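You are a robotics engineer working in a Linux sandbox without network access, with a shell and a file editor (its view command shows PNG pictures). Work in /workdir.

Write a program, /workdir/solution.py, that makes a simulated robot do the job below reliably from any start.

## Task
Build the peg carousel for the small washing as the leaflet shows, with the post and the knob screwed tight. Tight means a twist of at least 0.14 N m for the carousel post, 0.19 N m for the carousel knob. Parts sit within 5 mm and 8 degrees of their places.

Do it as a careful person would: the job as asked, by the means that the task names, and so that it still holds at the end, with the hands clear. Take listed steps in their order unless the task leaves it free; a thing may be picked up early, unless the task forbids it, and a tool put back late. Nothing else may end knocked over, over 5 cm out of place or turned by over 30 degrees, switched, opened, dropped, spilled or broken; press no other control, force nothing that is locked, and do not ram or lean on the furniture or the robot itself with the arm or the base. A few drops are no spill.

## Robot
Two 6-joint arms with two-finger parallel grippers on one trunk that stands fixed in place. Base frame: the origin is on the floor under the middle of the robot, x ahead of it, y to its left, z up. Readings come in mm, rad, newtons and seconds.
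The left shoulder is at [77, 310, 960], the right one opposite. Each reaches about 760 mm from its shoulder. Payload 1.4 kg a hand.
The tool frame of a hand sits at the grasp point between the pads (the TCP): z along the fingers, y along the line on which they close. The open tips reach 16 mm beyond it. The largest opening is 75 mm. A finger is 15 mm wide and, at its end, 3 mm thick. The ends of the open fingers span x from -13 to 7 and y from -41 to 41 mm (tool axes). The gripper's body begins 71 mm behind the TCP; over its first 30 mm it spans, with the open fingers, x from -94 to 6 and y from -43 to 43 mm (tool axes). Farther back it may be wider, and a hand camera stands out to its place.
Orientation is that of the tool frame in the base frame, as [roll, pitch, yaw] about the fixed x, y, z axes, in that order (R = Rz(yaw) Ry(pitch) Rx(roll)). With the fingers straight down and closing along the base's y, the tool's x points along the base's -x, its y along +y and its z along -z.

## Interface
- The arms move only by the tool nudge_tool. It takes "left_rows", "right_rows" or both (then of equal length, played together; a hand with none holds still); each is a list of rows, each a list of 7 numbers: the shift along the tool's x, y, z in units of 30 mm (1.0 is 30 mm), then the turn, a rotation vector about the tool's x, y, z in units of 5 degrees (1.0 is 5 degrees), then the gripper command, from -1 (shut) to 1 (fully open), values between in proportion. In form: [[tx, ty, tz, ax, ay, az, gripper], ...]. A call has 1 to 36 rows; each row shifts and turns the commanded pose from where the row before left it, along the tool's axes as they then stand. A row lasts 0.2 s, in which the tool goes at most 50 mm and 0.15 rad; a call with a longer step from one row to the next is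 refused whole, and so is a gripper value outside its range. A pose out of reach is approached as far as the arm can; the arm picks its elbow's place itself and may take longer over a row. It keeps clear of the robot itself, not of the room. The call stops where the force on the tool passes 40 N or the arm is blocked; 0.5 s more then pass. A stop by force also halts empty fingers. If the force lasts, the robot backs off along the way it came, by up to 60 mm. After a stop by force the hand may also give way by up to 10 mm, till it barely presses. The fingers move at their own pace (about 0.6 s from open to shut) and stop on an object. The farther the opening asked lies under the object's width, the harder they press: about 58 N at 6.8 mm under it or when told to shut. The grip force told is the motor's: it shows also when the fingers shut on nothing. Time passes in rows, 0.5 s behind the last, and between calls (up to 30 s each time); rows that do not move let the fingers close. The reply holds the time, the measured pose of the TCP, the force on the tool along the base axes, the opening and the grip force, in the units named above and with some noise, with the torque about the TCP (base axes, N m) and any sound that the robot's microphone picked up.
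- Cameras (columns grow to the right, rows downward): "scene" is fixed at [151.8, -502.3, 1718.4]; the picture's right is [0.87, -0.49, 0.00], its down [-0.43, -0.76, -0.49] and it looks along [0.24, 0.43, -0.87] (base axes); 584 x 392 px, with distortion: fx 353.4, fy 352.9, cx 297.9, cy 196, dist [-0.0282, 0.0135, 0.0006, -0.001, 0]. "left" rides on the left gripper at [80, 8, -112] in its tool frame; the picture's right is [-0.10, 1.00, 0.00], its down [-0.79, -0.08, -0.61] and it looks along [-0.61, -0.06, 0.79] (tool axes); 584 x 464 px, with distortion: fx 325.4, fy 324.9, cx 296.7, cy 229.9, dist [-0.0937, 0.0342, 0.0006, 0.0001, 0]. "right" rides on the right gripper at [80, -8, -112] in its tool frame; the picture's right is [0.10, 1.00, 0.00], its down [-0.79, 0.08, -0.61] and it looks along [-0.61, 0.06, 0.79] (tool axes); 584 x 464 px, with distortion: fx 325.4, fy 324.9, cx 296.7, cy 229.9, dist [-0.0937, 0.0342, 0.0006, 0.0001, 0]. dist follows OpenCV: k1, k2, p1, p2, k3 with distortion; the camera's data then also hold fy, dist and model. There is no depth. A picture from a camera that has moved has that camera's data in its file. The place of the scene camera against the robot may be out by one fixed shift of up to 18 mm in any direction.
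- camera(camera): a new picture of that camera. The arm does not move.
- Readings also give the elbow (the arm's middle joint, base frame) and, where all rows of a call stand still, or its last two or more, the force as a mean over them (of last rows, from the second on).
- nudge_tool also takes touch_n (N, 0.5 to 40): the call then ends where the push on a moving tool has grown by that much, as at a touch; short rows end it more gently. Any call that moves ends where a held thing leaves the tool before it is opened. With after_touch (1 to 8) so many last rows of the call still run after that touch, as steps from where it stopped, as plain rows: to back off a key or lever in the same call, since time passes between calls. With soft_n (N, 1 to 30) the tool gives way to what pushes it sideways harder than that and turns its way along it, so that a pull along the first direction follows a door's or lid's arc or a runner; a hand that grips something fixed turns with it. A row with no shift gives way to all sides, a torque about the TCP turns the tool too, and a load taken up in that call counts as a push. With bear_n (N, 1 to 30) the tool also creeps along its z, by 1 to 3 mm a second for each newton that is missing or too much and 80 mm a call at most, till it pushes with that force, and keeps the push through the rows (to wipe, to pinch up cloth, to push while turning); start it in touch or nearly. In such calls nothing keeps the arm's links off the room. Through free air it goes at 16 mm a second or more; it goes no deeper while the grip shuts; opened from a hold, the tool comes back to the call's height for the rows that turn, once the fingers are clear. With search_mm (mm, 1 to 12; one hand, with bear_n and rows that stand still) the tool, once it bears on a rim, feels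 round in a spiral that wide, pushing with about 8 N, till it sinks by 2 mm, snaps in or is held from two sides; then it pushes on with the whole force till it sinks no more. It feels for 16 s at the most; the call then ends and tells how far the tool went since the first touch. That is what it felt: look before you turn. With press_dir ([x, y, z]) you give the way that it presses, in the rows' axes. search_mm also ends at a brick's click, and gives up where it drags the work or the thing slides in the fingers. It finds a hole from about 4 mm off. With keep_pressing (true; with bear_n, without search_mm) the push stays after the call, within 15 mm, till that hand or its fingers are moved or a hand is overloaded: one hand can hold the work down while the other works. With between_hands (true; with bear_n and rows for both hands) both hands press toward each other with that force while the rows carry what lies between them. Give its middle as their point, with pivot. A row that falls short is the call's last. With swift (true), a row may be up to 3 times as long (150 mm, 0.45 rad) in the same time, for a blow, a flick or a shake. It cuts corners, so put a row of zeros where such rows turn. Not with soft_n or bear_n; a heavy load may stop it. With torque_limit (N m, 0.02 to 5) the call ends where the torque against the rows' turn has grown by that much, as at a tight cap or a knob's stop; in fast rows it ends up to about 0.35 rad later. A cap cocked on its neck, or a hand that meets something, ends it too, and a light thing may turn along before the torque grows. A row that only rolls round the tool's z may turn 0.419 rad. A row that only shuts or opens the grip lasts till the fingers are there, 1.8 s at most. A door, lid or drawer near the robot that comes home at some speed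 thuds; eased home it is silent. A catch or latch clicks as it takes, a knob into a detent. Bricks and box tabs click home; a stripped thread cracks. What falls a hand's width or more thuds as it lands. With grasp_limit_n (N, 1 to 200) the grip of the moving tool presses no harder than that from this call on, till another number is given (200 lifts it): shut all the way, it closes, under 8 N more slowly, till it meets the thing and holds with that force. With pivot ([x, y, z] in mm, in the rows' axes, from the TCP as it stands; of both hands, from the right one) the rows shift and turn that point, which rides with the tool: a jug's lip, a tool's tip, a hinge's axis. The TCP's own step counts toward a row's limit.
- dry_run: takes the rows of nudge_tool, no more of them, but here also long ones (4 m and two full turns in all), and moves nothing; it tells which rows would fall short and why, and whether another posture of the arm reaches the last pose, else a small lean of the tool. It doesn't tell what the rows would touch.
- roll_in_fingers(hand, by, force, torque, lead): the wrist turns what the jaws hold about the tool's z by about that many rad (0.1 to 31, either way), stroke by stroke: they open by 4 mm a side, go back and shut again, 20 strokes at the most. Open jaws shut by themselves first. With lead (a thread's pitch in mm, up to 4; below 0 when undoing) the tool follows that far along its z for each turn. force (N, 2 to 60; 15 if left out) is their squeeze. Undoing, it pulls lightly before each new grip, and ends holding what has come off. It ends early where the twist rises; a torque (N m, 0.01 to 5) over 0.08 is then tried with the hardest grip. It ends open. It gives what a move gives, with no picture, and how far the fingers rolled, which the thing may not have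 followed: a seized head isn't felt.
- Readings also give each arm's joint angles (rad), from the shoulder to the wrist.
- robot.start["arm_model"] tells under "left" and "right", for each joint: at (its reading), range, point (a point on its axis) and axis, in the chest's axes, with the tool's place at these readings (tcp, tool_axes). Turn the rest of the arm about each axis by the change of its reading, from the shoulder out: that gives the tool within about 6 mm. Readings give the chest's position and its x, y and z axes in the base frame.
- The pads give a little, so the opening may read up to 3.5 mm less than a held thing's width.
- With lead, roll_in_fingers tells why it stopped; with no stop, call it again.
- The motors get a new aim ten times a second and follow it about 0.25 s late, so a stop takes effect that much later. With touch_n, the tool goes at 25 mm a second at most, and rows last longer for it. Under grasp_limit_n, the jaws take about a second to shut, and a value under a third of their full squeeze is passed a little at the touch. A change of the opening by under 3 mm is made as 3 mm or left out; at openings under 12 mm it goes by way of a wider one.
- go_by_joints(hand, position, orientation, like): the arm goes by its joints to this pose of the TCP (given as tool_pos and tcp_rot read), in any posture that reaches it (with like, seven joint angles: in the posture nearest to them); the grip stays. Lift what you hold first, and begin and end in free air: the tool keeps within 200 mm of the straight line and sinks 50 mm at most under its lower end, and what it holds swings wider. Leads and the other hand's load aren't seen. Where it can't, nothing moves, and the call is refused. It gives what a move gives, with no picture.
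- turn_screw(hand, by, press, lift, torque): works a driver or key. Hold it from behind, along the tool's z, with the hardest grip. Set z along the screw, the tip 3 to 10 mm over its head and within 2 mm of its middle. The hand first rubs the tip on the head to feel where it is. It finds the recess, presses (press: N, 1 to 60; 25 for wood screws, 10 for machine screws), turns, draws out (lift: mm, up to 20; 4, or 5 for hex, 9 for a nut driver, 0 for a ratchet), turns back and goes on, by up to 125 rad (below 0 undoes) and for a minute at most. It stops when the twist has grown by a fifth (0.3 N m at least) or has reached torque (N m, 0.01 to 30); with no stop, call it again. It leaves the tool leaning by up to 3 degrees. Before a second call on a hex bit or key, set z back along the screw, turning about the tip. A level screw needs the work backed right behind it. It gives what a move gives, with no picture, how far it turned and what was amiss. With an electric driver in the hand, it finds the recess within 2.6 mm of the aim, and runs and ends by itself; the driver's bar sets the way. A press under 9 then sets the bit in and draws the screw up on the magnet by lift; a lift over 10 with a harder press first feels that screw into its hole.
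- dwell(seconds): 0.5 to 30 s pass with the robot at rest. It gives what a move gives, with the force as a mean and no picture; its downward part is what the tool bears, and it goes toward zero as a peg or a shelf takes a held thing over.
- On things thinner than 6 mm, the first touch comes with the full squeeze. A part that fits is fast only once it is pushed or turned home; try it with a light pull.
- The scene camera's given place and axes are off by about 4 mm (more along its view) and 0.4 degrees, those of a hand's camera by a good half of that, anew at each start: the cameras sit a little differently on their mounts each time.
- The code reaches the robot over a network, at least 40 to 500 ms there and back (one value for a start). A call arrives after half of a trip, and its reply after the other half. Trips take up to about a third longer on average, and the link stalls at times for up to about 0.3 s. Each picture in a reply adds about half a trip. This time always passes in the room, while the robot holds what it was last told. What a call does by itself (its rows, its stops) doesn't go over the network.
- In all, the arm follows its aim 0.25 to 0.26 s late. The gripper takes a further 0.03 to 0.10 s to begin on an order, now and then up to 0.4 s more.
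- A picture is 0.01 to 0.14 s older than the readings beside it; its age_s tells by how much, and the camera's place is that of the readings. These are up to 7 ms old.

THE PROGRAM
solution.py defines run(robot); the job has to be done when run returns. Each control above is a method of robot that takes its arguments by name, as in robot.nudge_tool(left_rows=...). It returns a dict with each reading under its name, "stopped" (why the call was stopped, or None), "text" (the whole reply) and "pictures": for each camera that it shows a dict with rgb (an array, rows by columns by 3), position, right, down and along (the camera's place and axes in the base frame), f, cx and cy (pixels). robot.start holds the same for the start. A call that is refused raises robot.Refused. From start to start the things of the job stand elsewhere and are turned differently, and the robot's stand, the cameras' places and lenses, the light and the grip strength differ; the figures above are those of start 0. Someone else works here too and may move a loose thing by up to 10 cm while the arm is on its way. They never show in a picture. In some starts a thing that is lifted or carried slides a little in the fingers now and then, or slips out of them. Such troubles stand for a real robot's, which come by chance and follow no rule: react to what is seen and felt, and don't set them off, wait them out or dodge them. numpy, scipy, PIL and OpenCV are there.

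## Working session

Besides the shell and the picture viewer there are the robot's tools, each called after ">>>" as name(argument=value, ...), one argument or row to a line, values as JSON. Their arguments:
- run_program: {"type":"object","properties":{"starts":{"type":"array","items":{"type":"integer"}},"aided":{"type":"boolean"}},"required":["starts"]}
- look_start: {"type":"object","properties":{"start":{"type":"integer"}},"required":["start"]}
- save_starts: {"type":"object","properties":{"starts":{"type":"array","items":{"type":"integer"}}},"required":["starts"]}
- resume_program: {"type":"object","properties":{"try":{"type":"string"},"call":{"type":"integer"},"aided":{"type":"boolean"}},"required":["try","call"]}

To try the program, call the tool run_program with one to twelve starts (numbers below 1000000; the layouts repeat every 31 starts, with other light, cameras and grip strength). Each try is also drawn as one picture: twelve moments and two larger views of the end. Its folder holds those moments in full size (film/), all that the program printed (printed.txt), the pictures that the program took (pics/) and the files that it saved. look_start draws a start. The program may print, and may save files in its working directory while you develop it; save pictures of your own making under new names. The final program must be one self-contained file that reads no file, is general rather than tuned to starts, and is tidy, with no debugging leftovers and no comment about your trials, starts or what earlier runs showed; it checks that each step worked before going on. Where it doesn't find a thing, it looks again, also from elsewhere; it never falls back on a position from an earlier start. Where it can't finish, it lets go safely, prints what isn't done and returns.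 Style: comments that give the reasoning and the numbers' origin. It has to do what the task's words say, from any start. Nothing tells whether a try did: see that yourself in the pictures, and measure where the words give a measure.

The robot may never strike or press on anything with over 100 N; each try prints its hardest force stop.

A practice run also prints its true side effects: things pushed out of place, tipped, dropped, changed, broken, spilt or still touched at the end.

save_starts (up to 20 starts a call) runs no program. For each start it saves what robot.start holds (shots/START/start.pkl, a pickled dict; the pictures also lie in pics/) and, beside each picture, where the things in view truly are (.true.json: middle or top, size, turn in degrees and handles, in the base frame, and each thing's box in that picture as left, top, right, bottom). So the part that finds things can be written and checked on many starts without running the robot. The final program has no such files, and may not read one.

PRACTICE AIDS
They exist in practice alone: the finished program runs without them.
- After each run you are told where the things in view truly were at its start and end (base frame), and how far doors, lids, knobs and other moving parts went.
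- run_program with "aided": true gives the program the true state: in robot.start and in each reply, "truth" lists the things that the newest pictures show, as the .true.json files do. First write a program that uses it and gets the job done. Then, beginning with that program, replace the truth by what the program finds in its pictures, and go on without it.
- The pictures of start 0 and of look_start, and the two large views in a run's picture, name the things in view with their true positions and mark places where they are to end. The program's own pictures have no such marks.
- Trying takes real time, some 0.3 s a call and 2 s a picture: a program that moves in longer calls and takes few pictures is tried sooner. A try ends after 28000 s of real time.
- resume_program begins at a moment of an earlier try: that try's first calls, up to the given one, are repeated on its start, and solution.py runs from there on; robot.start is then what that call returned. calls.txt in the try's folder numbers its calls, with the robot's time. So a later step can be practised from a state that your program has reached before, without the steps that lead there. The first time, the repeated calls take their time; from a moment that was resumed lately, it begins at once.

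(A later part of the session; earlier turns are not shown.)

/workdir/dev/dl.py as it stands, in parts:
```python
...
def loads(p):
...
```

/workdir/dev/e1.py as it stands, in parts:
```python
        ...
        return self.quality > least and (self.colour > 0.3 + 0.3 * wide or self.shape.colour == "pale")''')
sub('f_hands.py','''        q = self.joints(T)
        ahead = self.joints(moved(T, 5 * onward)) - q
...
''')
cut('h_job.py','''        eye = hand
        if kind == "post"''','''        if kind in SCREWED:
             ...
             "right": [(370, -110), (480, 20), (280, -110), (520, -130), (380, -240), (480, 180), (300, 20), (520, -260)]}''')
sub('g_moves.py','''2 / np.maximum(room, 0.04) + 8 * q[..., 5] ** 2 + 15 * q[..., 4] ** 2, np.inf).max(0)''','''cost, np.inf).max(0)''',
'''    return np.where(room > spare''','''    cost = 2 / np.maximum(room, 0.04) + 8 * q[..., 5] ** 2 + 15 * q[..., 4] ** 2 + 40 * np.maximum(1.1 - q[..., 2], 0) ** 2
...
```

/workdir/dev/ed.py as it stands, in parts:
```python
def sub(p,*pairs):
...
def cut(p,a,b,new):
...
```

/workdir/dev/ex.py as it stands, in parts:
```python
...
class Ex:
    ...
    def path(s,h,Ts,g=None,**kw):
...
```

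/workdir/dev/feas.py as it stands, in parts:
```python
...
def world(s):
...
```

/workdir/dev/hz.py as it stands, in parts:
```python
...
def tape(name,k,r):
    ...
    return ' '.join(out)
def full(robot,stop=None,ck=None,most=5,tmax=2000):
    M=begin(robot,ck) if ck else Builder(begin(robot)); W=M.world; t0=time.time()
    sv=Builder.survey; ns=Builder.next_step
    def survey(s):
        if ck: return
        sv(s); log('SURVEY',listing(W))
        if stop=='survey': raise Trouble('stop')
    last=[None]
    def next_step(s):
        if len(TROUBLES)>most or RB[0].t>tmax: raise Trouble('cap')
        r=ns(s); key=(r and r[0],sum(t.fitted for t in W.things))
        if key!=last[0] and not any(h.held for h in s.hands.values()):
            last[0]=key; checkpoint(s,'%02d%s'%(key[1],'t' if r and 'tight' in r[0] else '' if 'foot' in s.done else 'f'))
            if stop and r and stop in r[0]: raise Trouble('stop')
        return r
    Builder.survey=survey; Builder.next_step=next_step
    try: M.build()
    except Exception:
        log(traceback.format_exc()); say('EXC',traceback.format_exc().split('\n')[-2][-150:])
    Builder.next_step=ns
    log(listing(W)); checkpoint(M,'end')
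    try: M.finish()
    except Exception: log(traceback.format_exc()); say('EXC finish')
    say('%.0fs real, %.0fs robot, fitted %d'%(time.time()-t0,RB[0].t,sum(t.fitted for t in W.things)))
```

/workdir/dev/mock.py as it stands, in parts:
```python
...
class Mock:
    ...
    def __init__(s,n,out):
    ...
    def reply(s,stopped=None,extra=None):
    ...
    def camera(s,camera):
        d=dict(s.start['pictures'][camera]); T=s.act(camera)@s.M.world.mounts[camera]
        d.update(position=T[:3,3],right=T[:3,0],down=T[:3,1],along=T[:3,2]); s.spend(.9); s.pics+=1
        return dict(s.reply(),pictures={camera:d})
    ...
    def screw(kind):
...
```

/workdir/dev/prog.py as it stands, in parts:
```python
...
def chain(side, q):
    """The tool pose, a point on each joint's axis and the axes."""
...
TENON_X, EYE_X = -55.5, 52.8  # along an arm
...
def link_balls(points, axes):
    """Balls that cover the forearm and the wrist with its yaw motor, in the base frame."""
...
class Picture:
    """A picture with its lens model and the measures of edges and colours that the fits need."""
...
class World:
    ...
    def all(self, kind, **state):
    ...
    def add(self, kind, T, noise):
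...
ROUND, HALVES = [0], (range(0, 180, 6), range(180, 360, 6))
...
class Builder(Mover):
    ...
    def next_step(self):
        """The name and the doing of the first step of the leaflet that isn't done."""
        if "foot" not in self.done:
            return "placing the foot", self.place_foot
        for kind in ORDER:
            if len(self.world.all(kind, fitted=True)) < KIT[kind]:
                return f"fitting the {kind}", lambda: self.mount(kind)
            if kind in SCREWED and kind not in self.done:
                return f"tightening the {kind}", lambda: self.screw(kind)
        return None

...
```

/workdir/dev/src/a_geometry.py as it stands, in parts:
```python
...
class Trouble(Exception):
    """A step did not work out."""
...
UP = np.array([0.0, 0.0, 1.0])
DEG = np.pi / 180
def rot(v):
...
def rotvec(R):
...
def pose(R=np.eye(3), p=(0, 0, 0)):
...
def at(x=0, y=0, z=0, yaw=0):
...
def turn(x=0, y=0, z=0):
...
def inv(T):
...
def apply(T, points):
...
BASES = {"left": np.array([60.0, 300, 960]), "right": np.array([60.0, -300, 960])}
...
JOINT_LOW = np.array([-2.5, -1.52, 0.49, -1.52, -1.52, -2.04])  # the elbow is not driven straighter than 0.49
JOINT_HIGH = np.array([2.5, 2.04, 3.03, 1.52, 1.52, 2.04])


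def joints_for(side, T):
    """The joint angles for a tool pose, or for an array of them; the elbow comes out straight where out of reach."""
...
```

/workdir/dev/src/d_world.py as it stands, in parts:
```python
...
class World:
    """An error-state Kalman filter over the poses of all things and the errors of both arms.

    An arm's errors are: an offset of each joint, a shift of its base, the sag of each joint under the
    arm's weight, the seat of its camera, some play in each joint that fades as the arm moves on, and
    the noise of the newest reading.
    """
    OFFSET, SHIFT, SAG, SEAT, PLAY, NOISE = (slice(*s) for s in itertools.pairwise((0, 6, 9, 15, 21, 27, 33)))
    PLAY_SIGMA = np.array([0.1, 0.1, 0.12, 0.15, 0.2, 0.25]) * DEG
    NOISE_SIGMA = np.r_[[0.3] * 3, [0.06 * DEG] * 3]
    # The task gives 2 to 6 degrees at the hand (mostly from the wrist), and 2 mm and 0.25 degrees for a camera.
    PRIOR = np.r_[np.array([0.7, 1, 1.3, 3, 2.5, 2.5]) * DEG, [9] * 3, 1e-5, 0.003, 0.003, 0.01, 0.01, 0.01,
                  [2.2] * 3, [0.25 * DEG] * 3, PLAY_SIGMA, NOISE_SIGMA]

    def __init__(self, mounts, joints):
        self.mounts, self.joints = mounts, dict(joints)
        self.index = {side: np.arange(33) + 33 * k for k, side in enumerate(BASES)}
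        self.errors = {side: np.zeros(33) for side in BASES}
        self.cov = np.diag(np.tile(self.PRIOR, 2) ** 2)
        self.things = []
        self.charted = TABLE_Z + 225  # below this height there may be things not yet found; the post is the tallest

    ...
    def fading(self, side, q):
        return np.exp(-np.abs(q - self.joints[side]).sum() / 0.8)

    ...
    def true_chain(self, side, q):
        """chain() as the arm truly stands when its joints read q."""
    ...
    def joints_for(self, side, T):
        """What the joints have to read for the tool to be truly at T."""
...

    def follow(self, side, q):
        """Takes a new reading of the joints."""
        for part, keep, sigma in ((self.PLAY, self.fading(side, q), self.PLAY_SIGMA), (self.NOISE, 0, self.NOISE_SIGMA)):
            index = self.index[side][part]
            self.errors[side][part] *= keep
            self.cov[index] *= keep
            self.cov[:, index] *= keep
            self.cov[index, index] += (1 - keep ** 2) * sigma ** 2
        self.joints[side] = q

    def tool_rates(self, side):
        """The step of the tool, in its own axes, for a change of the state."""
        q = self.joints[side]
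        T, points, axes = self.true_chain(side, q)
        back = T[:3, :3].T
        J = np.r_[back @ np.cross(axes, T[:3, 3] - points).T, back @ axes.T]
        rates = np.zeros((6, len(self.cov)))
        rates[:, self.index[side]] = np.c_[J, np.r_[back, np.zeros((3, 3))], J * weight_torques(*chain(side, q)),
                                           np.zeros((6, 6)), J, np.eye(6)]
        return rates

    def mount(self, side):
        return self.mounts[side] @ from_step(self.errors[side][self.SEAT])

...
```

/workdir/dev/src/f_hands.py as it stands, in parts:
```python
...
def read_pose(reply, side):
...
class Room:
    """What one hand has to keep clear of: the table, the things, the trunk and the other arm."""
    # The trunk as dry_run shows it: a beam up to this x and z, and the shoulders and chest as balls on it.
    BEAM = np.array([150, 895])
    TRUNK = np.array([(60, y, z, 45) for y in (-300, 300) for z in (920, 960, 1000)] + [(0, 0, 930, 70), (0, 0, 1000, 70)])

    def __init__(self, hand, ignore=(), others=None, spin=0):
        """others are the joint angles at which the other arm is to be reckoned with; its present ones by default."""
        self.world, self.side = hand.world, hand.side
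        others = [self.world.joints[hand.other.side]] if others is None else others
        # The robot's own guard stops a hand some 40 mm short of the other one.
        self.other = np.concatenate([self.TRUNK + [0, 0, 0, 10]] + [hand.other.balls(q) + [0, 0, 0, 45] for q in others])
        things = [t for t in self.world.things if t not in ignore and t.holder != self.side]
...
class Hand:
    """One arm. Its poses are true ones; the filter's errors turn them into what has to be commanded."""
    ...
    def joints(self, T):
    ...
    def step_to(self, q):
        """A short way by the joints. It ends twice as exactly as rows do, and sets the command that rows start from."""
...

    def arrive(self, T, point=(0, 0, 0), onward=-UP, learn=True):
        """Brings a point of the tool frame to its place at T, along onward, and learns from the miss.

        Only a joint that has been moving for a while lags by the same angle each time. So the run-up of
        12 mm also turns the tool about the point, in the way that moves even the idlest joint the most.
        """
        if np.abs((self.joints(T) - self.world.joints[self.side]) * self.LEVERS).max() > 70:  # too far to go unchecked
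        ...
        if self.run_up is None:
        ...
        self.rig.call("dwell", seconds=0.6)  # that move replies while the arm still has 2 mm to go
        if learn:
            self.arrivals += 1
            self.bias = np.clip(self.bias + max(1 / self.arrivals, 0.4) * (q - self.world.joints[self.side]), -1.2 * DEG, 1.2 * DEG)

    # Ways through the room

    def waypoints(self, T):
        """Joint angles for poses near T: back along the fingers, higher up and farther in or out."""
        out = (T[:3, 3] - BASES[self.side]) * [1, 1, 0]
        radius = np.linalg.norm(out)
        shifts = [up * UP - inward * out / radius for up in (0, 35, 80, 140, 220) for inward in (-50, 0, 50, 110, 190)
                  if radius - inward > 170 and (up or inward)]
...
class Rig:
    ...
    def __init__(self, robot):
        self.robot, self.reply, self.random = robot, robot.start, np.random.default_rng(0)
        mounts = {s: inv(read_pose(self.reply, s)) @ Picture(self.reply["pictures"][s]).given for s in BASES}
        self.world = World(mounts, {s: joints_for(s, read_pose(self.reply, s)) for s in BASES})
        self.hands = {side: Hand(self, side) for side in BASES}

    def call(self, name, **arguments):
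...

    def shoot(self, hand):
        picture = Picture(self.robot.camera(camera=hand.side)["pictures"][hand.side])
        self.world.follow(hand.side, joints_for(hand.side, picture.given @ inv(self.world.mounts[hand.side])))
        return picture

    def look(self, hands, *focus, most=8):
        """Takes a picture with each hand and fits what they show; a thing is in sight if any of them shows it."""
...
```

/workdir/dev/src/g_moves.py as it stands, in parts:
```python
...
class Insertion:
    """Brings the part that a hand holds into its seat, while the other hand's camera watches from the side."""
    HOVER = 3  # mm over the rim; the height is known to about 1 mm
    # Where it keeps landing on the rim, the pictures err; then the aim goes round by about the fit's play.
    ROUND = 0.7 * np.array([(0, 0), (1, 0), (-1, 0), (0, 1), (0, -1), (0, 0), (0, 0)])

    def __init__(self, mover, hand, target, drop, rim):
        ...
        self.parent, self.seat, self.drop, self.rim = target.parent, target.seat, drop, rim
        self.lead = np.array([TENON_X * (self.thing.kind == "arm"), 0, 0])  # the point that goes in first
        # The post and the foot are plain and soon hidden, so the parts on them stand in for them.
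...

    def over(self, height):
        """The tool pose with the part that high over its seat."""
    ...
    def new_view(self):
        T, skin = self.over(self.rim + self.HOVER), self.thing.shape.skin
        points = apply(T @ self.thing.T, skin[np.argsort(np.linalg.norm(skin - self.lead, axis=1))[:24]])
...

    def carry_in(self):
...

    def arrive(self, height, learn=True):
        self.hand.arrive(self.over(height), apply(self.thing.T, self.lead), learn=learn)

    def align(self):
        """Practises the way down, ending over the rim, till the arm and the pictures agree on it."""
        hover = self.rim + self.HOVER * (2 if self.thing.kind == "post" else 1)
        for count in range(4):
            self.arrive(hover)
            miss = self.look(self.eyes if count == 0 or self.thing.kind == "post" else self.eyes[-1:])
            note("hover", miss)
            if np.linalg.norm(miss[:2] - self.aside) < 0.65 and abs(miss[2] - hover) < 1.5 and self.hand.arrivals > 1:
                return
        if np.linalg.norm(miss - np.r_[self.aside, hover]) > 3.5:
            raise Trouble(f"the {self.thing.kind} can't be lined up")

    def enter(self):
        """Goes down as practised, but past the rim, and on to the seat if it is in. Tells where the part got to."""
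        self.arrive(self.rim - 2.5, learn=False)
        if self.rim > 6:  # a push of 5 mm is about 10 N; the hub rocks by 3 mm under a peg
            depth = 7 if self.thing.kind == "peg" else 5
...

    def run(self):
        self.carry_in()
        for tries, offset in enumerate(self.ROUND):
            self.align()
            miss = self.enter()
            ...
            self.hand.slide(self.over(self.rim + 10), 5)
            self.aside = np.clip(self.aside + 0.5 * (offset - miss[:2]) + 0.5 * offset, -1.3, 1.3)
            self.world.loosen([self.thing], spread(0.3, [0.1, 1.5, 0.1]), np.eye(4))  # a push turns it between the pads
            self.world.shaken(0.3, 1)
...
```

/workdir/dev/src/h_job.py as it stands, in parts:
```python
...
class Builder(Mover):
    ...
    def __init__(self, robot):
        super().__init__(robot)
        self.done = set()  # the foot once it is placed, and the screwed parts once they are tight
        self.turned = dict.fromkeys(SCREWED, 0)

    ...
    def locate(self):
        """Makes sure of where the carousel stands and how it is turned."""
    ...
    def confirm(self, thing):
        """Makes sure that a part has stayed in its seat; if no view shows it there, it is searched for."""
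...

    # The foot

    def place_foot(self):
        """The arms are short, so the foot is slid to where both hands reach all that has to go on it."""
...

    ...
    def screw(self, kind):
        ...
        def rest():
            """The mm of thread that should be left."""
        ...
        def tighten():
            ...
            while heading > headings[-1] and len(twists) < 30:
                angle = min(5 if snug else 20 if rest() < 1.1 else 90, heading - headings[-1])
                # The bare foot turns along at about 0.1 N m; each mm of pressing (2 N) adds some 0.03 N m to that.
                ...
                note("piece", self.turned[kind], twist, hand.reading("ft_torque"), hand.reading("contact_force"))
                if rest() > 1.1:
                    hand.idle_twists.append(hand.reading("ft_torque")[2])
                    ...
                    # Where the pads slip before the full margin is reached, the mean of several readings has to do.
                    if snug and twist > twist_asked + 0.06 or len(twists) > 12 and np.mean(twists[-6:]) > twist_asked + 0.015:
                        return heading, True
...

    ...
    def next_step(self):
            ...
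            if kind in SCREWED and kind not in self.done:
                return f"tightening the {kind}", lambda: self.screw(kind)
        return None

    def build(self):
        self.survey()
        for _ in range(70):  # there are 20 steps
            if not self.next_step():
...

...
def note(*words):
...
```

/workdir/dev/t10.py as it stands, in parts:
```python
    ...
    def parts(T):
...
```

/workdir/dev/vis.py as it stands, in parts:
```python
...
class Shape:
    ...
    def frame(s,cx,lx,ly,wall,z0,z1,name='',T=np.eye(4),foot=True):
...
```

```bash
cd /workdir/dev; cp -r src src_033; cat > e40.py <<'EOF'
from ed import *
sub('a_geometry.py','''JOINT_HIGH = np.array([2.5, 2.04, 3.03, 1.52, 1.52, 2.04])
''','''JOINT_HIGH = np.array([2.5, 2.04, 3.03, 1.52, 1.52, 2.04])
# The hand cameras in their tool frames, as the robot's description gives them.
MOUNTS = {side: turn(z=angle) @ at(79.9, 0, -112) @ turn(y=-37.75) @ turn(z=90) for side, angle in (("left", 5.6), ("right", -5.6))}
''')
sub('d_world.py','''    def __init__(self, mounts, joints):
        self.mounts, self.joints = mounts, dict(joints)
''','''    def __init__(self, joints):
        self.joints, self.anchors = dict(joints), dict(joints)  # the newest readings, and those that the play holds for
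''',
'''        return np.exp(-np.abs(q - self.joints[side]).sum() / 0.8)''','''        return np.exp(-np.abs(q - self.anchors[side]).sum() / 0.8)''',
'''NOISE_SIGMA = np.r_[[0.3] * 3, [0.06 * DEG] * 3]''','''NOISE_SIGMA = np.r_[[0.17] * 3, [0.04 * DEG] * 3]''',
'''        return self.mounts[side] @ from_step''','''        return MOUNTS[side] @ from_step''')
cut('d_world.py','    def follow(self, side, q):','        T, points, axes = self.true_chain(side, q)\n        back','''    def forget(self, side, part, keep, sigma):
        index = self.index[side][part]
        self.errors[side][part] *= keep
        self.cov[index] *= keep
        self.cov[:, index] *= keep
        self.cov[index, index] += (1 - keep ** 2) * sigma ** 2

    def follow(self, side, q):
        """Takes a new reading of the joints."""
        self.forget(side, self.NOISE, 0, self.NOISE_SIGMA)
        self.joints[side] = q

    def anchor(self, side):
        """Lets the play fade by the net way since it was last needed, so that a run-up there and back loses none."""
        if self.anchors[side] is not self.joints[side]:
            self.forget(side, self.PLAY, self.fading(side, self.joints[side]), self.PLAY_SIGMA)
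            self.anchors[side] = self.joints[side]

    def tool_rates(self, side):
        """The step of the tool, in its own axes, for a change of the state."""
        self.anchor(side)
        q = self.joints[side]
''')
sub('f_hands.py','''        mounts = {s: inv(read_pose(self.reply, s)) @ Picture(self.reply["pictures"][s]).given for s in BASES}
        self.world = World(mounts, {s: joints_for(s, read_pose(self.reply, s)) for s in BASES})
        self.hands = {side: Hand(self, side) for side in BASES}
''','''        self.world = World({side: joints_for(side, read_pose(self.reply, side)) for side in BASES})
        self.hands = {side: Hand(self, side) for side in BASES}
        self.offsets = {side: [] for side in BASES}
        for side in BASES:
            self.follow_camera(side, Picture(self.reply["pictures"][side]))
''','''    def shoot(self, hand):
        picture = Picture(self.robot.camera(camera=hand.side)["pictures"][hand.side])
        self.world.follow(hand.side, joints_for(hand.side, picture.given @ inv(self.world.mounts[hand.side])))
        return picture
''','''    def follow_camera(self, side, picture):
        """A camera's place is the newest reading of its arm, but for a fixed offset of about 1 mm in the base frame."""
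        T, read = picture.given @ inv(MOUNTS[side]), read_pose(self.reply, side)
        self.offsets[side].append(np.r_[read[:3, 3] - T[:3, 3], rotvec(read[:3, :3] @ T[:3, :3].T)])
        offset = np.median(self.offsets[side], 0)
        self.world.follow(side, joints_for(side, pose(rot(offset[3:]) @ T[:3, :3], T[:3, 3] + offset[:3])))

    def shoot(self, hand):
        picture = Picture(self.robot.camera(camera=hand.side)["pictures"][hand.side])
        self.follow_camera(hand.side, picture)
        return picture
''',
'''    def arrive(self, T, point=(0, 0, 0), onward=-UP, learn=True):''','''    def arrive(self, T, point=(0, 0, 0), onward=-UP):''',
'''        if learn:
            self.arrivals += 1
            self.bias = np.clip(self.bias + max(1 / self.arrivals, 0.4) * (q - self.world.joints[self.side]), -1.2 * DEG, 1.2 * DEG)
''','''        self.arrivals += 1
        self.bias = np.clip(self.bias + max(1 / self.arrivals, 0.4) * (q - self.world.joints[self.side]), -1.2 * DEG, 1.2 * DEG)

    def creep(self, T, depth):
        """Goes on from an arrival at T as its run-up went, in steps so short that the wrist keeps up."""
        q = self.joints(T) + self.bias + self.way * self.LAG
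        for share in np.linspace(0, depth / 12, int(depth / 0.8) + 2)[1:]:
            if self.step_to(q + share * self.run_up):
                raise Trouble("the hand met something")
''')
sub('g_moves.py','''    def arrive(self, height, learn=True):
        self.hand.arrive(self.over(height), apply(self.thing.T, self.lead), learn=learn)

''','',
'''        hover = self.rim + self.HOVER * (2 if self.thing.kind == "post" else 1)
        for count in range(4):
            self.arrive(hover)
            miss = self.look(self.eyes if count == 0 or self.thing.kind == "post" else self.eyes[-1:])
            note("hover", miss)
            if np.linalg.norm(miss[:2] - self.aside) < 0.65 and abs(miss[2] - hover) < 1.5 and self.hand.arrivals > 1:
                return
        if np.linalg.norm(miss - np.r_[self.aside, hover]) > 3.5:
''','''        for count in range(5):
            first = self.hand.arrivals == 0  # it may end 8 mm low
            self.hand.arrive(self.over(self.hover + 7 * first), apply(self.thing.T, self.lead))
            miss = self.look(self.eyes if count < 2 or self.thing.kind == "post" else self.eyes[-1:])
            note("hover", miss, "aside", self.aside)
            if np.linalg.norm(miss[:2] - self.aside) < 0.65 and abs(miss[2] - self.hover) < 1.5 and not first:
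                return
        if np.linalg.norm(miss - np.r_[self.aside, self.hover]) > 3.5:
''',
'''        """Goes down as practised, but past the rim, and on to the seat if it is in. Tells where the part got to."""
        self.arrive(self.rim - 2.5, learn=False)
''','''        """Creeps past the rim, and goes on to the seat if it is in. Tells where the part got to."""
        self.hand.creep(self.over(self.hover), self.hover - self.rim + 2.5)
''',
'''    HOVER = 3  # mm over the rim; the height is known to about 1 mm
''','',
'''    ROUND = 0.7 * np.array([(0, 0), (1, 0), (-1, 0), (0, 1), (0, -1), (0, 0), (0, 0)])''','''    ROUND = 0.7 * np.array([(0, 0), (1, 0), (-1, 0), (0, 1), (0, -1), (0, 0), (0, 0)])  # for the tries after the first''',
'''        self.lead = np.array([TENON_X''','''        self.hover = rim + (6 if self.thing.kind == "post" else 3)  # heights are known to 1 mm, the long post's to 2 mm
        self.lead = np.array([TENON_X''',
'''self.over(self.rim + self.HOVER), self.thing''','''self.over(self.hover), self.thing''',
'''        self.carry_in()
        for tries, offset''','''        self.carry_in()
        drift = np.zeros(2)  # how far from its aim the part lands
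        for tries, offset''',
'''            self.aside = np.clip(self.aside + 0.5 * (offset - miss[:2]) + 0.5 * offset, -1.3, 1.3)
''','''            drift += 0.4 * (np.clip(miss[:2] - self.aside, -1.5, 1.5) - drift)
            self.aside = offset - drift
''')
sub('h_job.py','20 if rest() < 1.1 else 90','20 if rest() < 1.6 else 90','if rest() > 1.1:','if rest() > 1.6:',
'''                    if snug and twist > twist_asked + 0.06 or len(twists) > 12''','''                    if twist > twist_asked + (0.06 if snug else 0.14) or len(twists) > 12''')
EOF
python3 e40.py; sed -i 's/T=s.act(camera)@s.M.world.mounts\[camera\]/T=s.act(camera)@MOUNTS[camera]/' mock.py; python3 build.py; grep -n "World(" *.py | grep -v prog | head; grep -n "def tool_rates" -A8 src/d_world.py; cat ed.py
```

```text
e40.py:39:        self.world = World(mounts, {s: joints_for(s, read_pose(self.reply, s)) for s in BASES})
e40.py:41:''','''        self.world = World({side: joints_for(side, read_pose(self.reply, side)) for side in BASES})
feas.py:5:    W=World({k:np.eye(4) for k in BASES},{k:np.zeros(6) for k in BASES}); seed(W,shot_truth(s))
t2.py:4:W=World(mounts,{h:joints_for(h,read_pose(s,h)) for h in BASES}); seed(W,shot_truth(22))
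99:    def tool_rates(self, side):
100-        """The step of the tool, in its own axes, for a change of the state."""
101-        self.anchor(side)
102-        q = self.joints[side]
103-        T, points, axes = self.true_chain(side, q)
104-        back = T[:3, :3].T
105-        J = np.r_[back @ np.cross(axes, T[:3, 3] - points).T, back @ axes.T]
106-        rates = np.zeros((6, len(self.cov)))
107-        rates[:, self.index[side]] = np.c_[J, np.r_[back, np.zeros((3, 3))], J * weight_torques(*chain(side, q)),
def sub(p,*pairs):
    p='/workdir/dev/src/'+p; s=open(p).read()
    for a,b in zip(pairs[::2],pairs[1::2]):
        assert s.count(a)>=1,a; s=s.replace(a,b)
    open(p,'w').write(s)
def cut(p,a,b,new):
    p='/workdir/dev/src/'+p; s=open(p).read(); i=s.index(a); j=s.index(b,i) if b else len(s)
    open(p,'w').write(s[:i]+new+s[j:])
```

```bash
cd /workdir/dev; for r in 0 4 9 13 20; do echo "== $r"; grep -h "TROUBLE\|=====" /workdir/runs/033_start$r/log.txt | sed 's/===== //; s/fitting the //' | tr '\n' ' ' | cut -c1-1300; echo; done
```

```text
== 0
[21 67s] placing the foot [37 98s] dish [85 148s] post [134 225s] tightening the post [194 365s] hub [233 410s] arm [288 473s] arm [450 633s] TROUBLE the arm doesn't go in [453 638s] arm [595 769s] TROUBLE the arm doesn't go in [598 772s] arm [731 916s] TROUBLE the arm doesn't go in [734 919s] arm [838 1020s] TROUBLE the arm doesn't go in [854 1040s] arm [1005 1183s] TROUBLE the arm doesn't go in [1008 1185s] arm [1137 1323s] TROUBLE the arm doesn't go in     if len(TROUBLES)>most or RB[0].t>tmax: raise Trouble('cap') 

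== 4
[22 67s] placing the foot [38 99s] dish [118 181s] TROUBLE the dish can't be lined up [120 183s] dish [218 260s] post [267 350s] tightening the post [328 494s] hub [371 542s] arm [374 551s] TROUBLE the arm isn't where it was [376 554s] arm [438 622s] arm [546 735s] TROUBLE the arm doesn't go in [549 738s] arm [629 804s] arm [800 971s] TROUBLE the arm doesn't go in [803 974s] arm [963 1117s] TROUBLE the arm doesn't go in [966 1121s] arm [1002 1172s] TROUBLE the hand met something     if len(TROUBLES)>most or RB[0].t>tmax: raise Trouble('cap') 

== 9
[23 68s] placing the foot [38 97s] dish [75 139s] post [112 206s] tightening the post [179 356s] hub [298 479s] TROUBLE the hub doesn't go in [301 484s] hub [422 604s] arm [465 652s] arm [504 707s] arm [682 879s] TROUBLE the arm doesn't go in [685 883s] arm [845 1034s] TROUBLE the arm doesn't go in [848 1037s] arm [947 1143s] arm [1016 1224s] arm [1120 1333s] arm [1198 1433s] disc [1234 1484s] knob [1271 1537s] tightening the knob [1375 1749s] peg [1414 1801s] peg [1472 1878s] peg [1509 1929s] peg [1552 1984s] peg     if len(TROUBLES)>most or RB[0].t>tmax: raise Trouble('cap') 

== 13
[13 40s] placing the foot [28 73s] dish [65 116s] post [138 201s] tightening the post [204 362s] hub [319 484s] TROUBLE the hub doesn't go in [322 488s] hub [434 596s] TROUBLE the hub doesn't go in [437 602s] hub [551 704s] TROUBLE the hub doesn't go in [554 707s] hub [670 819s] TROUBLE the hub doesn't go in [687 845s] hub [802 964s] TROUBLE the hub doesn't go in [805 968s] hub [913 1069s] TROUBLE the hub doesn't go in     if len(TROUBLES)>most or RB[0].t>tmax: raise Trouble('cap') 

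== 20
[21 74s] placing the foot [37 107s] dish [40 114s] TROUBLE the dish isn't where it was [40 114s] dish [97 205s] post [252 406s] TROUBLE the post can't be lined up [255 415s] post [290 474s] tightening the post [353 647s] hub [390 709s] arm [425 761s] arm [543 922s] TROUBLE the arm doesn't go in [546 927s] arm [670 1081s] TROUBLE the arm doesn't go in [673 1086s] arm [801 1246s] TROUBLE the arm doesn't go in [804 1250s] arm [940 1422s] TROUBLE the arm doesn't go in     if len(TROUBLES)>most or RB[0].t>tmax: raise Trouble('cap') 
```

```bash
cd /workdir/dev; win(){ awk -F'[][ ]' -v a=$2 -v b=$3 '$2>=a && $2<=b' /workdir/runs/$1/log.txt | cut -c1-${4:-190}; }; win 033_start20 35 46; echo; win 033_start4 368 385; echo; win 033_start4 990 1003
```

```text
[37 107s] look 14 left foot 0.79/1.1 dish 0.56/2.0 peg t 0.75/1.3 peg 0.81/0.1
[37 107s] CHECKPOINT 00 37
[37 107s] ===== fitting the dish
[37 107s] plan 16.89 left dish grasp 0 spin 0 3
[40 114s] look 15 left dish 0.21/11.7 dish 0.20/18.2 disc 0.90/7.6 peg t 0.76/0.5 post 0.71/0.2
[40 114s] TROUBLE the dish isn't where it was
[40 114s] ===== fitting the dish
[44 126s] look 16 right fing 0.90/0.0 dish 0.13/7.3 foot 0.87/3.3 post 0.89/2.3 peg t 0.78/0.2 peg 0.84/0.3 peg 0.43/0.1
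[44 126s] find dish [166  37] 0.88/0.9/0
[44 126s] missing [] []
[44 126s] plan 26.79 left dish grasp 0 spin 0 12

[371 542s] look 103 right fing 0.81/0.0 hub 0.77/0.8 post 0.72/0.0
[371 542s] look 104 left hub 0.80/0.5 disc 0.76/1.1 dish 0.96/0.5 post 0.74/0.4 peg 0.84/0.1 peg 0.60/0.3 peg 0.81/0.1 peg 0.78/0.1
[371 542s] after True [-0.04 -0.12 -0.01  0.15 -0.22 -0.66]
[371 542s] CHECKPOINT 03 371
[371 542s] ===== fitting the arm
[371 542s] plan 32.16 left arm grasp 7.0 spin 0 2
[374 551s] look 105 left arm 0.90/4.2 arm 0.11/1.1 arm 0.59/5.1 arm 0.92/0.3 arm 0.86/0.8 arm t 0.57/0.9 arm 0.85/0.4
[374 551s] TROUBLE the arm isn't where it was
[376 554s] look 106 right fing 0.93/0.0 hub 0.80/2.1 dish 0.79/1.0 foot 0.85(c0.0)/0.7 post 0.68/0.1
[376 554s] ===== fitting the arm
[379 558s] look 107 left fing 0.84/0.0 foot 0.67/3.1 arm 0.76/1.5 arm 0.86/0.7 arm 0.87/0.3 arm 0.91/0.3 arm 0.89/0.2 arm t 0.57/0.3 arm 0.87/0.3 knob 0.85/0.1
[379 558s] missing [] []
[379 558s] plan 35.7 left arm grasp 7.0 spin 0 2
[382 563s] look 108 left arm 0.87/2.7 arm 0.72/0.8 arm 0.91/0.2 arm 0.90/0.1 arm 0.86/0.3 arm t 0.24/0.1 arm 0.45(c0.4)/0.9 knob 0.65/0.4
[385 566s] arrive left [17. 34. 98. 43. 11. 75.] [ 1.  1. -1.  1. -1.  1.] [-0.07  0.17 -0.2  -0.07  0.08 -0.13] miss [-1.3 -0.1 -0. ]

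[991 1155s] look 279 right fing 0.88/0.0 dish 0.75/0.5 hub 0.78/0.4 foot 0.88(c0.6)/0.2 arm* 0.72/1.3 arm 0.77/0.7
[991 1155s] look 280 left dish 0.76/1.4 foot 0.75/0.4 hub 0.83/0.2 arm 0.91/1.1 arm* 0.64/0.2 arm 0.87/0.6 peg t 0.84/0.3 peg 0.86/0.1
[991 1155s] hover [-0.31  0.21 24.56]
[994 1158s] arrive left [-40.  11.  89.  77.   1.  98.] [ 1. -1.  1. -1. -1. -1.] [ 0.13 -0.01 -0.   -0.06 -0.18 -0.19] miss [-0.5 -0.4  0.1]
[995 1158s] look 281 left dish 0.80/0.8 foot 0.78/0.3 hub 0.78/0.2 arm 0.90/0.1 arm* 0.65/0.1 arm 0.87/0.1 peg t 0.81/0.3 peg 0.86/0.1
[995 1158s] hover [ 0.39  1.63 24.39]
[998 1161s] arrive left [-40.  11.  90.  75.   1.  98.] [ 1. -1.  1. -1. -1. -1.] [-0.05  0.36 -0.03 -1.09 -0.18 -0.14] miss [-3.2  3.4  1.8]
[1000 1162s] look 282 right fing 0.88/0.0 dish 0.76/0.2 hub 0.74/0.2 foot 0.89(c0.5)/0.1 arm* 0.74/0.9 arm 0.81/0.1
[1000 1162s] probe [-0.88 -3.15 21.53] [-1.7, 0.0, 8.0]
[1002 1172s] TEXT ['the right forearm leant on something, up to 14 N', 'stops so far: 1', "stopped in row 35 (right hand): the arm was blocked (forearm on the robot's body); the commanded po
[1002 1172s] TROUBLE the hand met something
[1003 1172s] look 283 left dish 0.80/1.8 foot 0.76/0.3 hub 0.74/0.4 arm 0.91/1.4 arm* 0.68/0.5 arm 0.88/0.7 peg t 0.84/0.6 peg 0.83/0.1
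```

```bash
cd /workdir/dev; cat > win.sh <<'EOF'
#!/bin/bash
# win.sh RUN a b [width] [grep -v pattern]
awk -F'[][ ]' -v a=$2 -v b=$3 '$2>=a && $2<=b' $(ls -d /workdir/runs/$1* | head -1)/log.txt | grep -v "${5:-ZZZZ}" | cut -c1-${4:-190}
EOF
chmod +x win.sh; ./win.sh 033_start9 1375 1600 150 "\] look\|\] arrive"
```

```text
[1375 1749s] CHECKPOINT 11 1375
[1375 1749s] ===== fitting the peg
[1375 1749s] plan 30.22 left peg grasp 20 spin 0 2
[1386 1764s] in hand [-0.54  0.83 -1.9   1.67  0.08 -0.97]
[1388 1779s] view [-0.2   0.96 -0.21]
[1390 1779s] carried [-2.66  3.86 61.2 ]
[1395 1783s] hover [ 0.04  0.19 53.24]
[1399 1787s] hover [ 0.66  0.31 53.07]
[1403 1791s] hover [ 0.14  0.26 53.09]
[1408 1795s] probe [ 1.02 -0.47 43.47] [1.7, 0.3, 0.7]
[1410 1798s] pushed [-0.33 -1.03  0.16] [1.8, 0.2, 1.1]
[1414 1801s] after True [-0.39 -0.16 -0.02 -0.55 -0.04 -0.86]
[1414 1801s] CHECKPOINT 12 1414
[1414 1801s] ===== fitting the peg
[1414 1801s] plan 34.08 left peg grasp 20 spin 0 2
[1425 1823s] in hand [ 0.7   1.37  1.56  0.05  0.04 -0.25]
[1427 1839s] view [ 0.43  0.88 -0.21]
[1429 1839s] carried [-1.07  2.99 63.6 ]
[1434 1843s] hover [-0.87 -0.29 51.97]
[1438 1847s] hover [ 0.   -0.48 53.58]
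[1443 1851s] probe [ 1.39 -2.84 49.72] [0.6, 1.6, 6.6]
[1449 1856s] hover [-1.09  1.67 48.81]
[1453 1860s] hover [-1.07  0.45 52.69]
[1457 1864s] hover [-0.43 -0.28 53.08]
[1461 1867s] hover [-0.97  0.85 52.94]
[1466 1872s] probe [-0.16  0.43 41.69] [2.7, 1.2, 1.5]
[1468 1875s] pushed [ 1.38  0.71 -0.35] [2.6, 0.8, 2.1]
[1472 1878s] after True [ 0.15  0.17  0.09 -0.31  0.2   0.32]
[1472 1878s] CHECKPOINT 13 1472
[1472 1878s] ===== fitting the peg
[1472 1878s] plan 31.41 left peg grasp 20 spin 0 2
[1483 1900s] in hand [ 1.48  0.15 -0.08 -0.75 -0.98  0.59]
[1485 1909s] view [ 0.57  0.79 -0.21]
[1487 1909s] carried [ 1.5   1.91 65.3 ]
[1492 1913s] hover [-0.92 -0.48 51.79]
[1496 1917s] hover [-0.28 -0.47 52.88]
[1501 1922s] probe [-0.89 -0.45 44.48] [3.3, -0.7, 0.9]
[1503 1925s] pushed [ 0.04 -1.44  1.55] [1.6, -1.9, 2.2]
[1505 1927s] pushed [-0.47 -0.07  0.22] [2.0, -1.4, 5.1]
[1509 1929s] after True [-0.25 -0.01  0.12  1.19  0.11  0.32]
[1509 1929s] CHECKPOINT 14 1509
[1509 1929s] ===== fitting the peg
[1509 1929s] plan 38.21 left peg grasp 30 spin 0 2
[1520 1948s] in hand [-0.44 -1.18 -1.65 -1.49  1.05  1.52]
[1522 1958s] view [ 0.19  0.96 -0.21]
[1524 1958s] carried [-2.71 -0.99 63.29]
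[1529 1962s] hover [-0.63 -0.07 51.61]
[1533 1966s] hover [-0.47 -0.54 52.79]
[1537 1969s] hover [-0.4  -0.59 53.23]
[1541 1973s] hover [-0.53 -0.15 53.42]
[1546 1977s] probe [-0.97  0.33 40.86] [4.3, -1.5, 1.6]
[1548 1981s] pushed [ 0.27 -0.31 -0.23] [2.8, 0.8, 0.6]
[1552 1984s] after True [ 0.02 -0.06  0.07 -0.48  0.42 -0.58]
[1552 1984s] CHECKPOINT 15 1552
[1552 1984s] ===== fitting the peg
[1552 1984s] plan 44.71 left peg grasp 20 spin 0 2
[1563 2003s] in hand [ 0.   -0.41 -0.15 -0.42 -0.13  4.16]
[1565 2016s] view [ 0.12  0.97 -0.21]
[1567 2016s] carried [ 3.16  0.97 60.24]
[1572 2020s] hover [-0.63 -0.03 52.97]
[1576 2024s] hover [ 0.06 -0.15 52.84]
[1581 2028s] probe [ 0.82  0.07 42.69] [2.5, -0.8, 1.6]
[1583 2031s] pushed [ 1.25 -0.71  1.24] [-0.2, -2.0, 2.1]
[1587 2034s] after True [-0.06 -0.08  0.16  0.26  0.18 -1.56]
[1587 2034s] Traceback (most recent call last):
[1587 2034s] EXC prog.Trouble: cap
[1587 2034s] peg:9 peg tray foot:11 leaflet arm tray dish:11 post hub:10 arm(4):13 arm(3):12 arm:11 arm:10 arm:10 arm(3):10 disc:11 knob peg:11 peg:11
[1587 2034s] CHECKPOINT end 1587
[1590 2046s] 3790s real, 2046s robot, fitted 16
```

```bash
cd /workdir/dev; grep -h "leant\|blocked\|out of reach" /workdir/runs/03[0-4]*/log.txt | cut -c1-420 | head; cat > t19.py <<'EOF'
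import sys,glob; import hz; from hz import *
T=hz.loads('/workdir/runs/033_start4/tape.pkl')
for i in (1000,1001,1002):
    nm,k,r=T[i]
    if nm=='camera': continue
    print(i,nm,list(k),r['right_joint angles'],r['right_elbow'],r['right_tool_pos'])
    P,pts,ax=chain('right',joints_for('right',read_pose(r,'right'))); print(pts.round(0))
print(link_balls(pts,ax).round(0))
EOF
python3 t19.py; grep -n "def link_balls" -A14 src/*.py | cut -c1-190
```

```text
[211 537s] TEXT ['left hand out of reach, approached as far as the arm can: row 3 (row 3: joint 4 at its end (1 is at the shoulder); short by 11.0 mm and 0.0 rad)'] 
[1861 2855s] TEXT ['the left forearm leant on something, up to 6 N'] 
[1886 2904s] TEXT ['the left forearm leant on something, up to 5 N'] 
[1893 2910s] TEXT ['the left forearm leant on something, up to 6 N'] 
[1002 1172s] TEXT ['the right forearm leant on something, up to 14 N', 'stops so far: 1', "stopped in row 35 (right hand): the arm was blocked (forearm on the robot's body); the commanded pose is now the measured one"] | stopped
1001 nudge_tool ['left_rows'] [0.14, -0.18, 0.0, 1.862, 1.271, 0.723, -1.262] [32.7, -304.1, 1219.9] [294.1, -169.0, 1038.2]
[[  60. -300.  960.]
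 [  80. -297.  960.]
 [  33. -304. 1220.]
 [ 281. -269. 1252.]
 [ 294. -267. 1180.]
 [ 294. -267. 1180.]]
1002 nudge_tool ['right_rows'] [1.686, -0.257, 0.0, 1.482, 1.442, 2.292, 1.089] [64.9, -347.0, 1214.9] [111.3, -44.5, 1145.9]
[[  60. -300.  960.]
 [  58. -280.  960.]
 [  65. -346. 1215.]
 [  41. -138. 1355.]
 [  37. -104. 1289.]
 [  37. -104. 1289.]]
[[  65. -346. 1215.   45.]
 [  61. -304. 1243.   45.]
 [  56. -263. 1271.   45.]
 [  51. -221. 1299.   45.]
 [  46. -179. 1327.   45.]
 [  41. -138. 1355.   45.]
 [  32.  -64. 1310.   36.]
 [  30.  -40. 1322.   36.]]
src/b_shapes.py:248:def link_balls(points, axes):
src/b_shapes.py-249-    """Balls that cover the forearm and the wrist with its yaw motor, in the base frame."""
src/b_shapes.py-250-    forearm = [(*p, 45) for p in np.linspace(points[2], points[3], 6)]
src/b_shapes.py-251-    return np.array(forearm + [(*(points[4] + axes[4] * out), 36) for out in (45, 72)])
```

```bash
cd /workdir/dev; grep -l "leant" /workdir/runs/0*/log.txt; ls /workdir/runs/033_start4/ /workdir/runs/033_start4/film | grep -v look | head -50; grep -h -i "leant\|side effect\|lean" /workdir/runs/033_start4/*.txt | cut -c1-250 | head
```

```text
/workdir/runs/028_start9/log.txt
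/workdir/runs/032_start9/log.txt
/workdir/runs/033_start4/log.txt
/workdir/runs/033_start4/:
calls.txt
ck_00.pkl
ck_00f.pkl
ck_01.pkl
ck_02.pkl
ck_02t.pkl
ck_03.pkl
ck_04.pkl
ck_05.pkl
ck_end.pkl
film
film.png
log.txt
pics
printed.txt
prog_used.py
solution.py
tape.pkl

/workdir/runs/033_start4/film:
00_0s.png
01_51s.png
02_104s.png
03_153s.png
04_212s.png
05_308s.png
06_386s.png
07_535s.png
08_738s.png
09_916s.png
10_1071s.png
11_1210s.png
[1002 1172s] TEXT ['the right forearm leant on something, up to 14 N', 'stops so far: 1', "stopped in row 35 (right hand): the arm was blocked (forearm on the robot's body); the commanded pose is now the measured one"] | stopped
```

View /workdir/runs/033_start4/film/11_1210s.png

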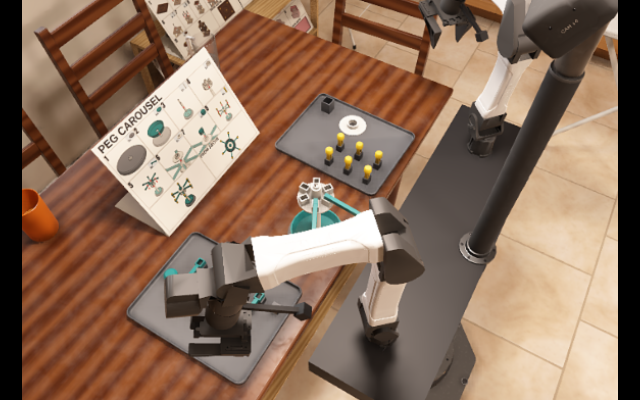

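```bash
cd /workdir/dev; cat > t19.py <<'EOF'
import sys,glob,re; import hz; from hz import *
for run in ('028_start9','032_start9'):
    T=hz.loads('/workdir/runs/%s/tape.pkl'%run) if os.path.exists('/workdir/runs/%s/tape.pkl'%run) else []
    for i,x in enumerate(T[1:],1):
        nm,k,r=x
        if isinstance(r,str) or 'leant' not in r.get('text',''): continue
        s='left'
        print(run,i,nm,[l for l in r['text'].split('\n') if 'leant' in l],r[s+'_tool_pos'])
        P,pts,ax=chain(s,joints_for(s,read_pose(r,s))); print(pts[2:5].round(0).tolist())
EOF
python3 t19.py; grep leant /workdir/runs/028_start9/log.txt; ls /workdir/dev/*.py | tr '\n' ' '
```

```text
032_start9 1861 nudge_tool ['the left forearm leant on something, up to 6 N'] [250.1, 317.5, 812.9]
[[126.0, 269.0, 1219.0], [266.0, 203.0, 1019.0], [252.0, 210.0, 947.0]]
032_start9 1886 nudge_tool ['the left forearm leant on something, up to 5 N'] [259.9, 303.8, 806.4]
[[146.0, 255.0, 1213.0], [278.0, 185.0, 1010.0], [263.0, 193.0, 938.0]]
032_start9 1893 nudge_tool ['the left forearm leant on something, up to 6 N'] [259.1, 322.6, 811.5]
[[140.0, 266.0, 1215.0], [282.0, 206.0, 1016.0], [267.0, 212.0, 943.0]]
[167 302s] TEXT ['the right wrist leant on something, up to 21 N', 'stops so far: 2', 'stopped in row 3 (right hand): the arm was blocked (hand on something outside); the commanded pose is now the measured one'] | stopped
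/workdir/dev/build.py /workdir/dev/bundle.py /workdir/dev/bundle2.py /workdir/dev/dl.py /workdir/dev/e1.py /workdir/dev/e40.py /workdir/dev/ed.py /workdir/dev/errfit.py /workdir/dev/ex.py /workdir/dev/feas.py /workdir/dev/feas2.py /workdir/dev/fing.py /workdir/dev/fing2.py /workdir/dev/fitgeo.py /workdir/dev/geo.py /workdir/dev/hz.py /workdir/dev/kin.py /workdir/dev/mock.py /workdir/dev/ov.py /workdir/dev/prog.py /workdir/dev/q.py /workdir/dev/rp.py /workdir/dev/sheet.py /workdir/dev/side.py /workdir/dev/t1.py /workdir/dev/t10.py /workdir/dev/t11.py /workdir/dev/t12.py /workdir/dev/t13.py /workdir/dev/t14.py /workdir/dev/t15.py /workdir/dev/t16.py /workdir/dev/t17.py /workdir/dev/t18.py /workdir/dev/t19.py /workdir/dev/t2.py /workdir/dev/t3.py /workdir/dev/t4.py /workdir/dev/t5.py /workdir/dev/t6.py /workdir/dev/t7.py /workdir/dev/t8.py /workdir/dev/t9.py /workdir/dev/util.py /workdir/dev/vis.py /workdir/dev/x1.py /workdir/dev/x1a.py 
```

```bash
cd /workdir/dev; cat > e41.py <<'EOF'
from ed import *
sub('f_hands.py','''    # The trunk as dry_run shows it: a beam up to this x and z, and the shoulders and chest as balls on it.''','''    # The trunk: a beam up to this x and z, and the shoulders and the scene camera's mast as balls on it.''',
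'''+ [(0, 0, 930, 70), (0, 0, 1000, 70)])''','''+ [(0, 0, z, 65) for z in range(930, 1600, 70)])''')
sub('h_job.py','''    # The foot

''','''    def inspect(self):
        """Makes sure that all pegs still hang in their eyes; the knob holds the other parts."""
        self.locate()
        for peg in [t for t in self.world.all("peg") if not t.sight]:
            self.confirm(peg)
        self.done.add("inspection")

    # The foot

''',
'''lambda: self.screw(kind)
        return None
''','''lambda: self.screw(kind)
        return None if "inspection" in self.done else ("the last look", self.inspect)
''',
'''self.done = set()  # the foot once it is placed, and the screwed parts once they are tight''','''self.done = set()  # the foot once it is placed, the screwed parts once they are tight, and the inspection''',
'# there are 20 steps','# there are 21 steps')
EOF
python3 e41.py; python3 build.py; sed -i 's/most=5,tmax=2000/most=5,tmax=2300/' hz.py; (python3 mock.py 3 & python3 mock.py 8; wait) 2>&1 | cut -c1-400; printf "import sys; sys.path.insert(0,'/workdir/dev')\nfrom hz import *\ndef run(robot): full(robot)\n" > /workdir/solution.py
```

```text
8 1533s robot 49s cpu 244 pics [] {}
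3 1690s robot 58s cpu 267 pics [] {}
```

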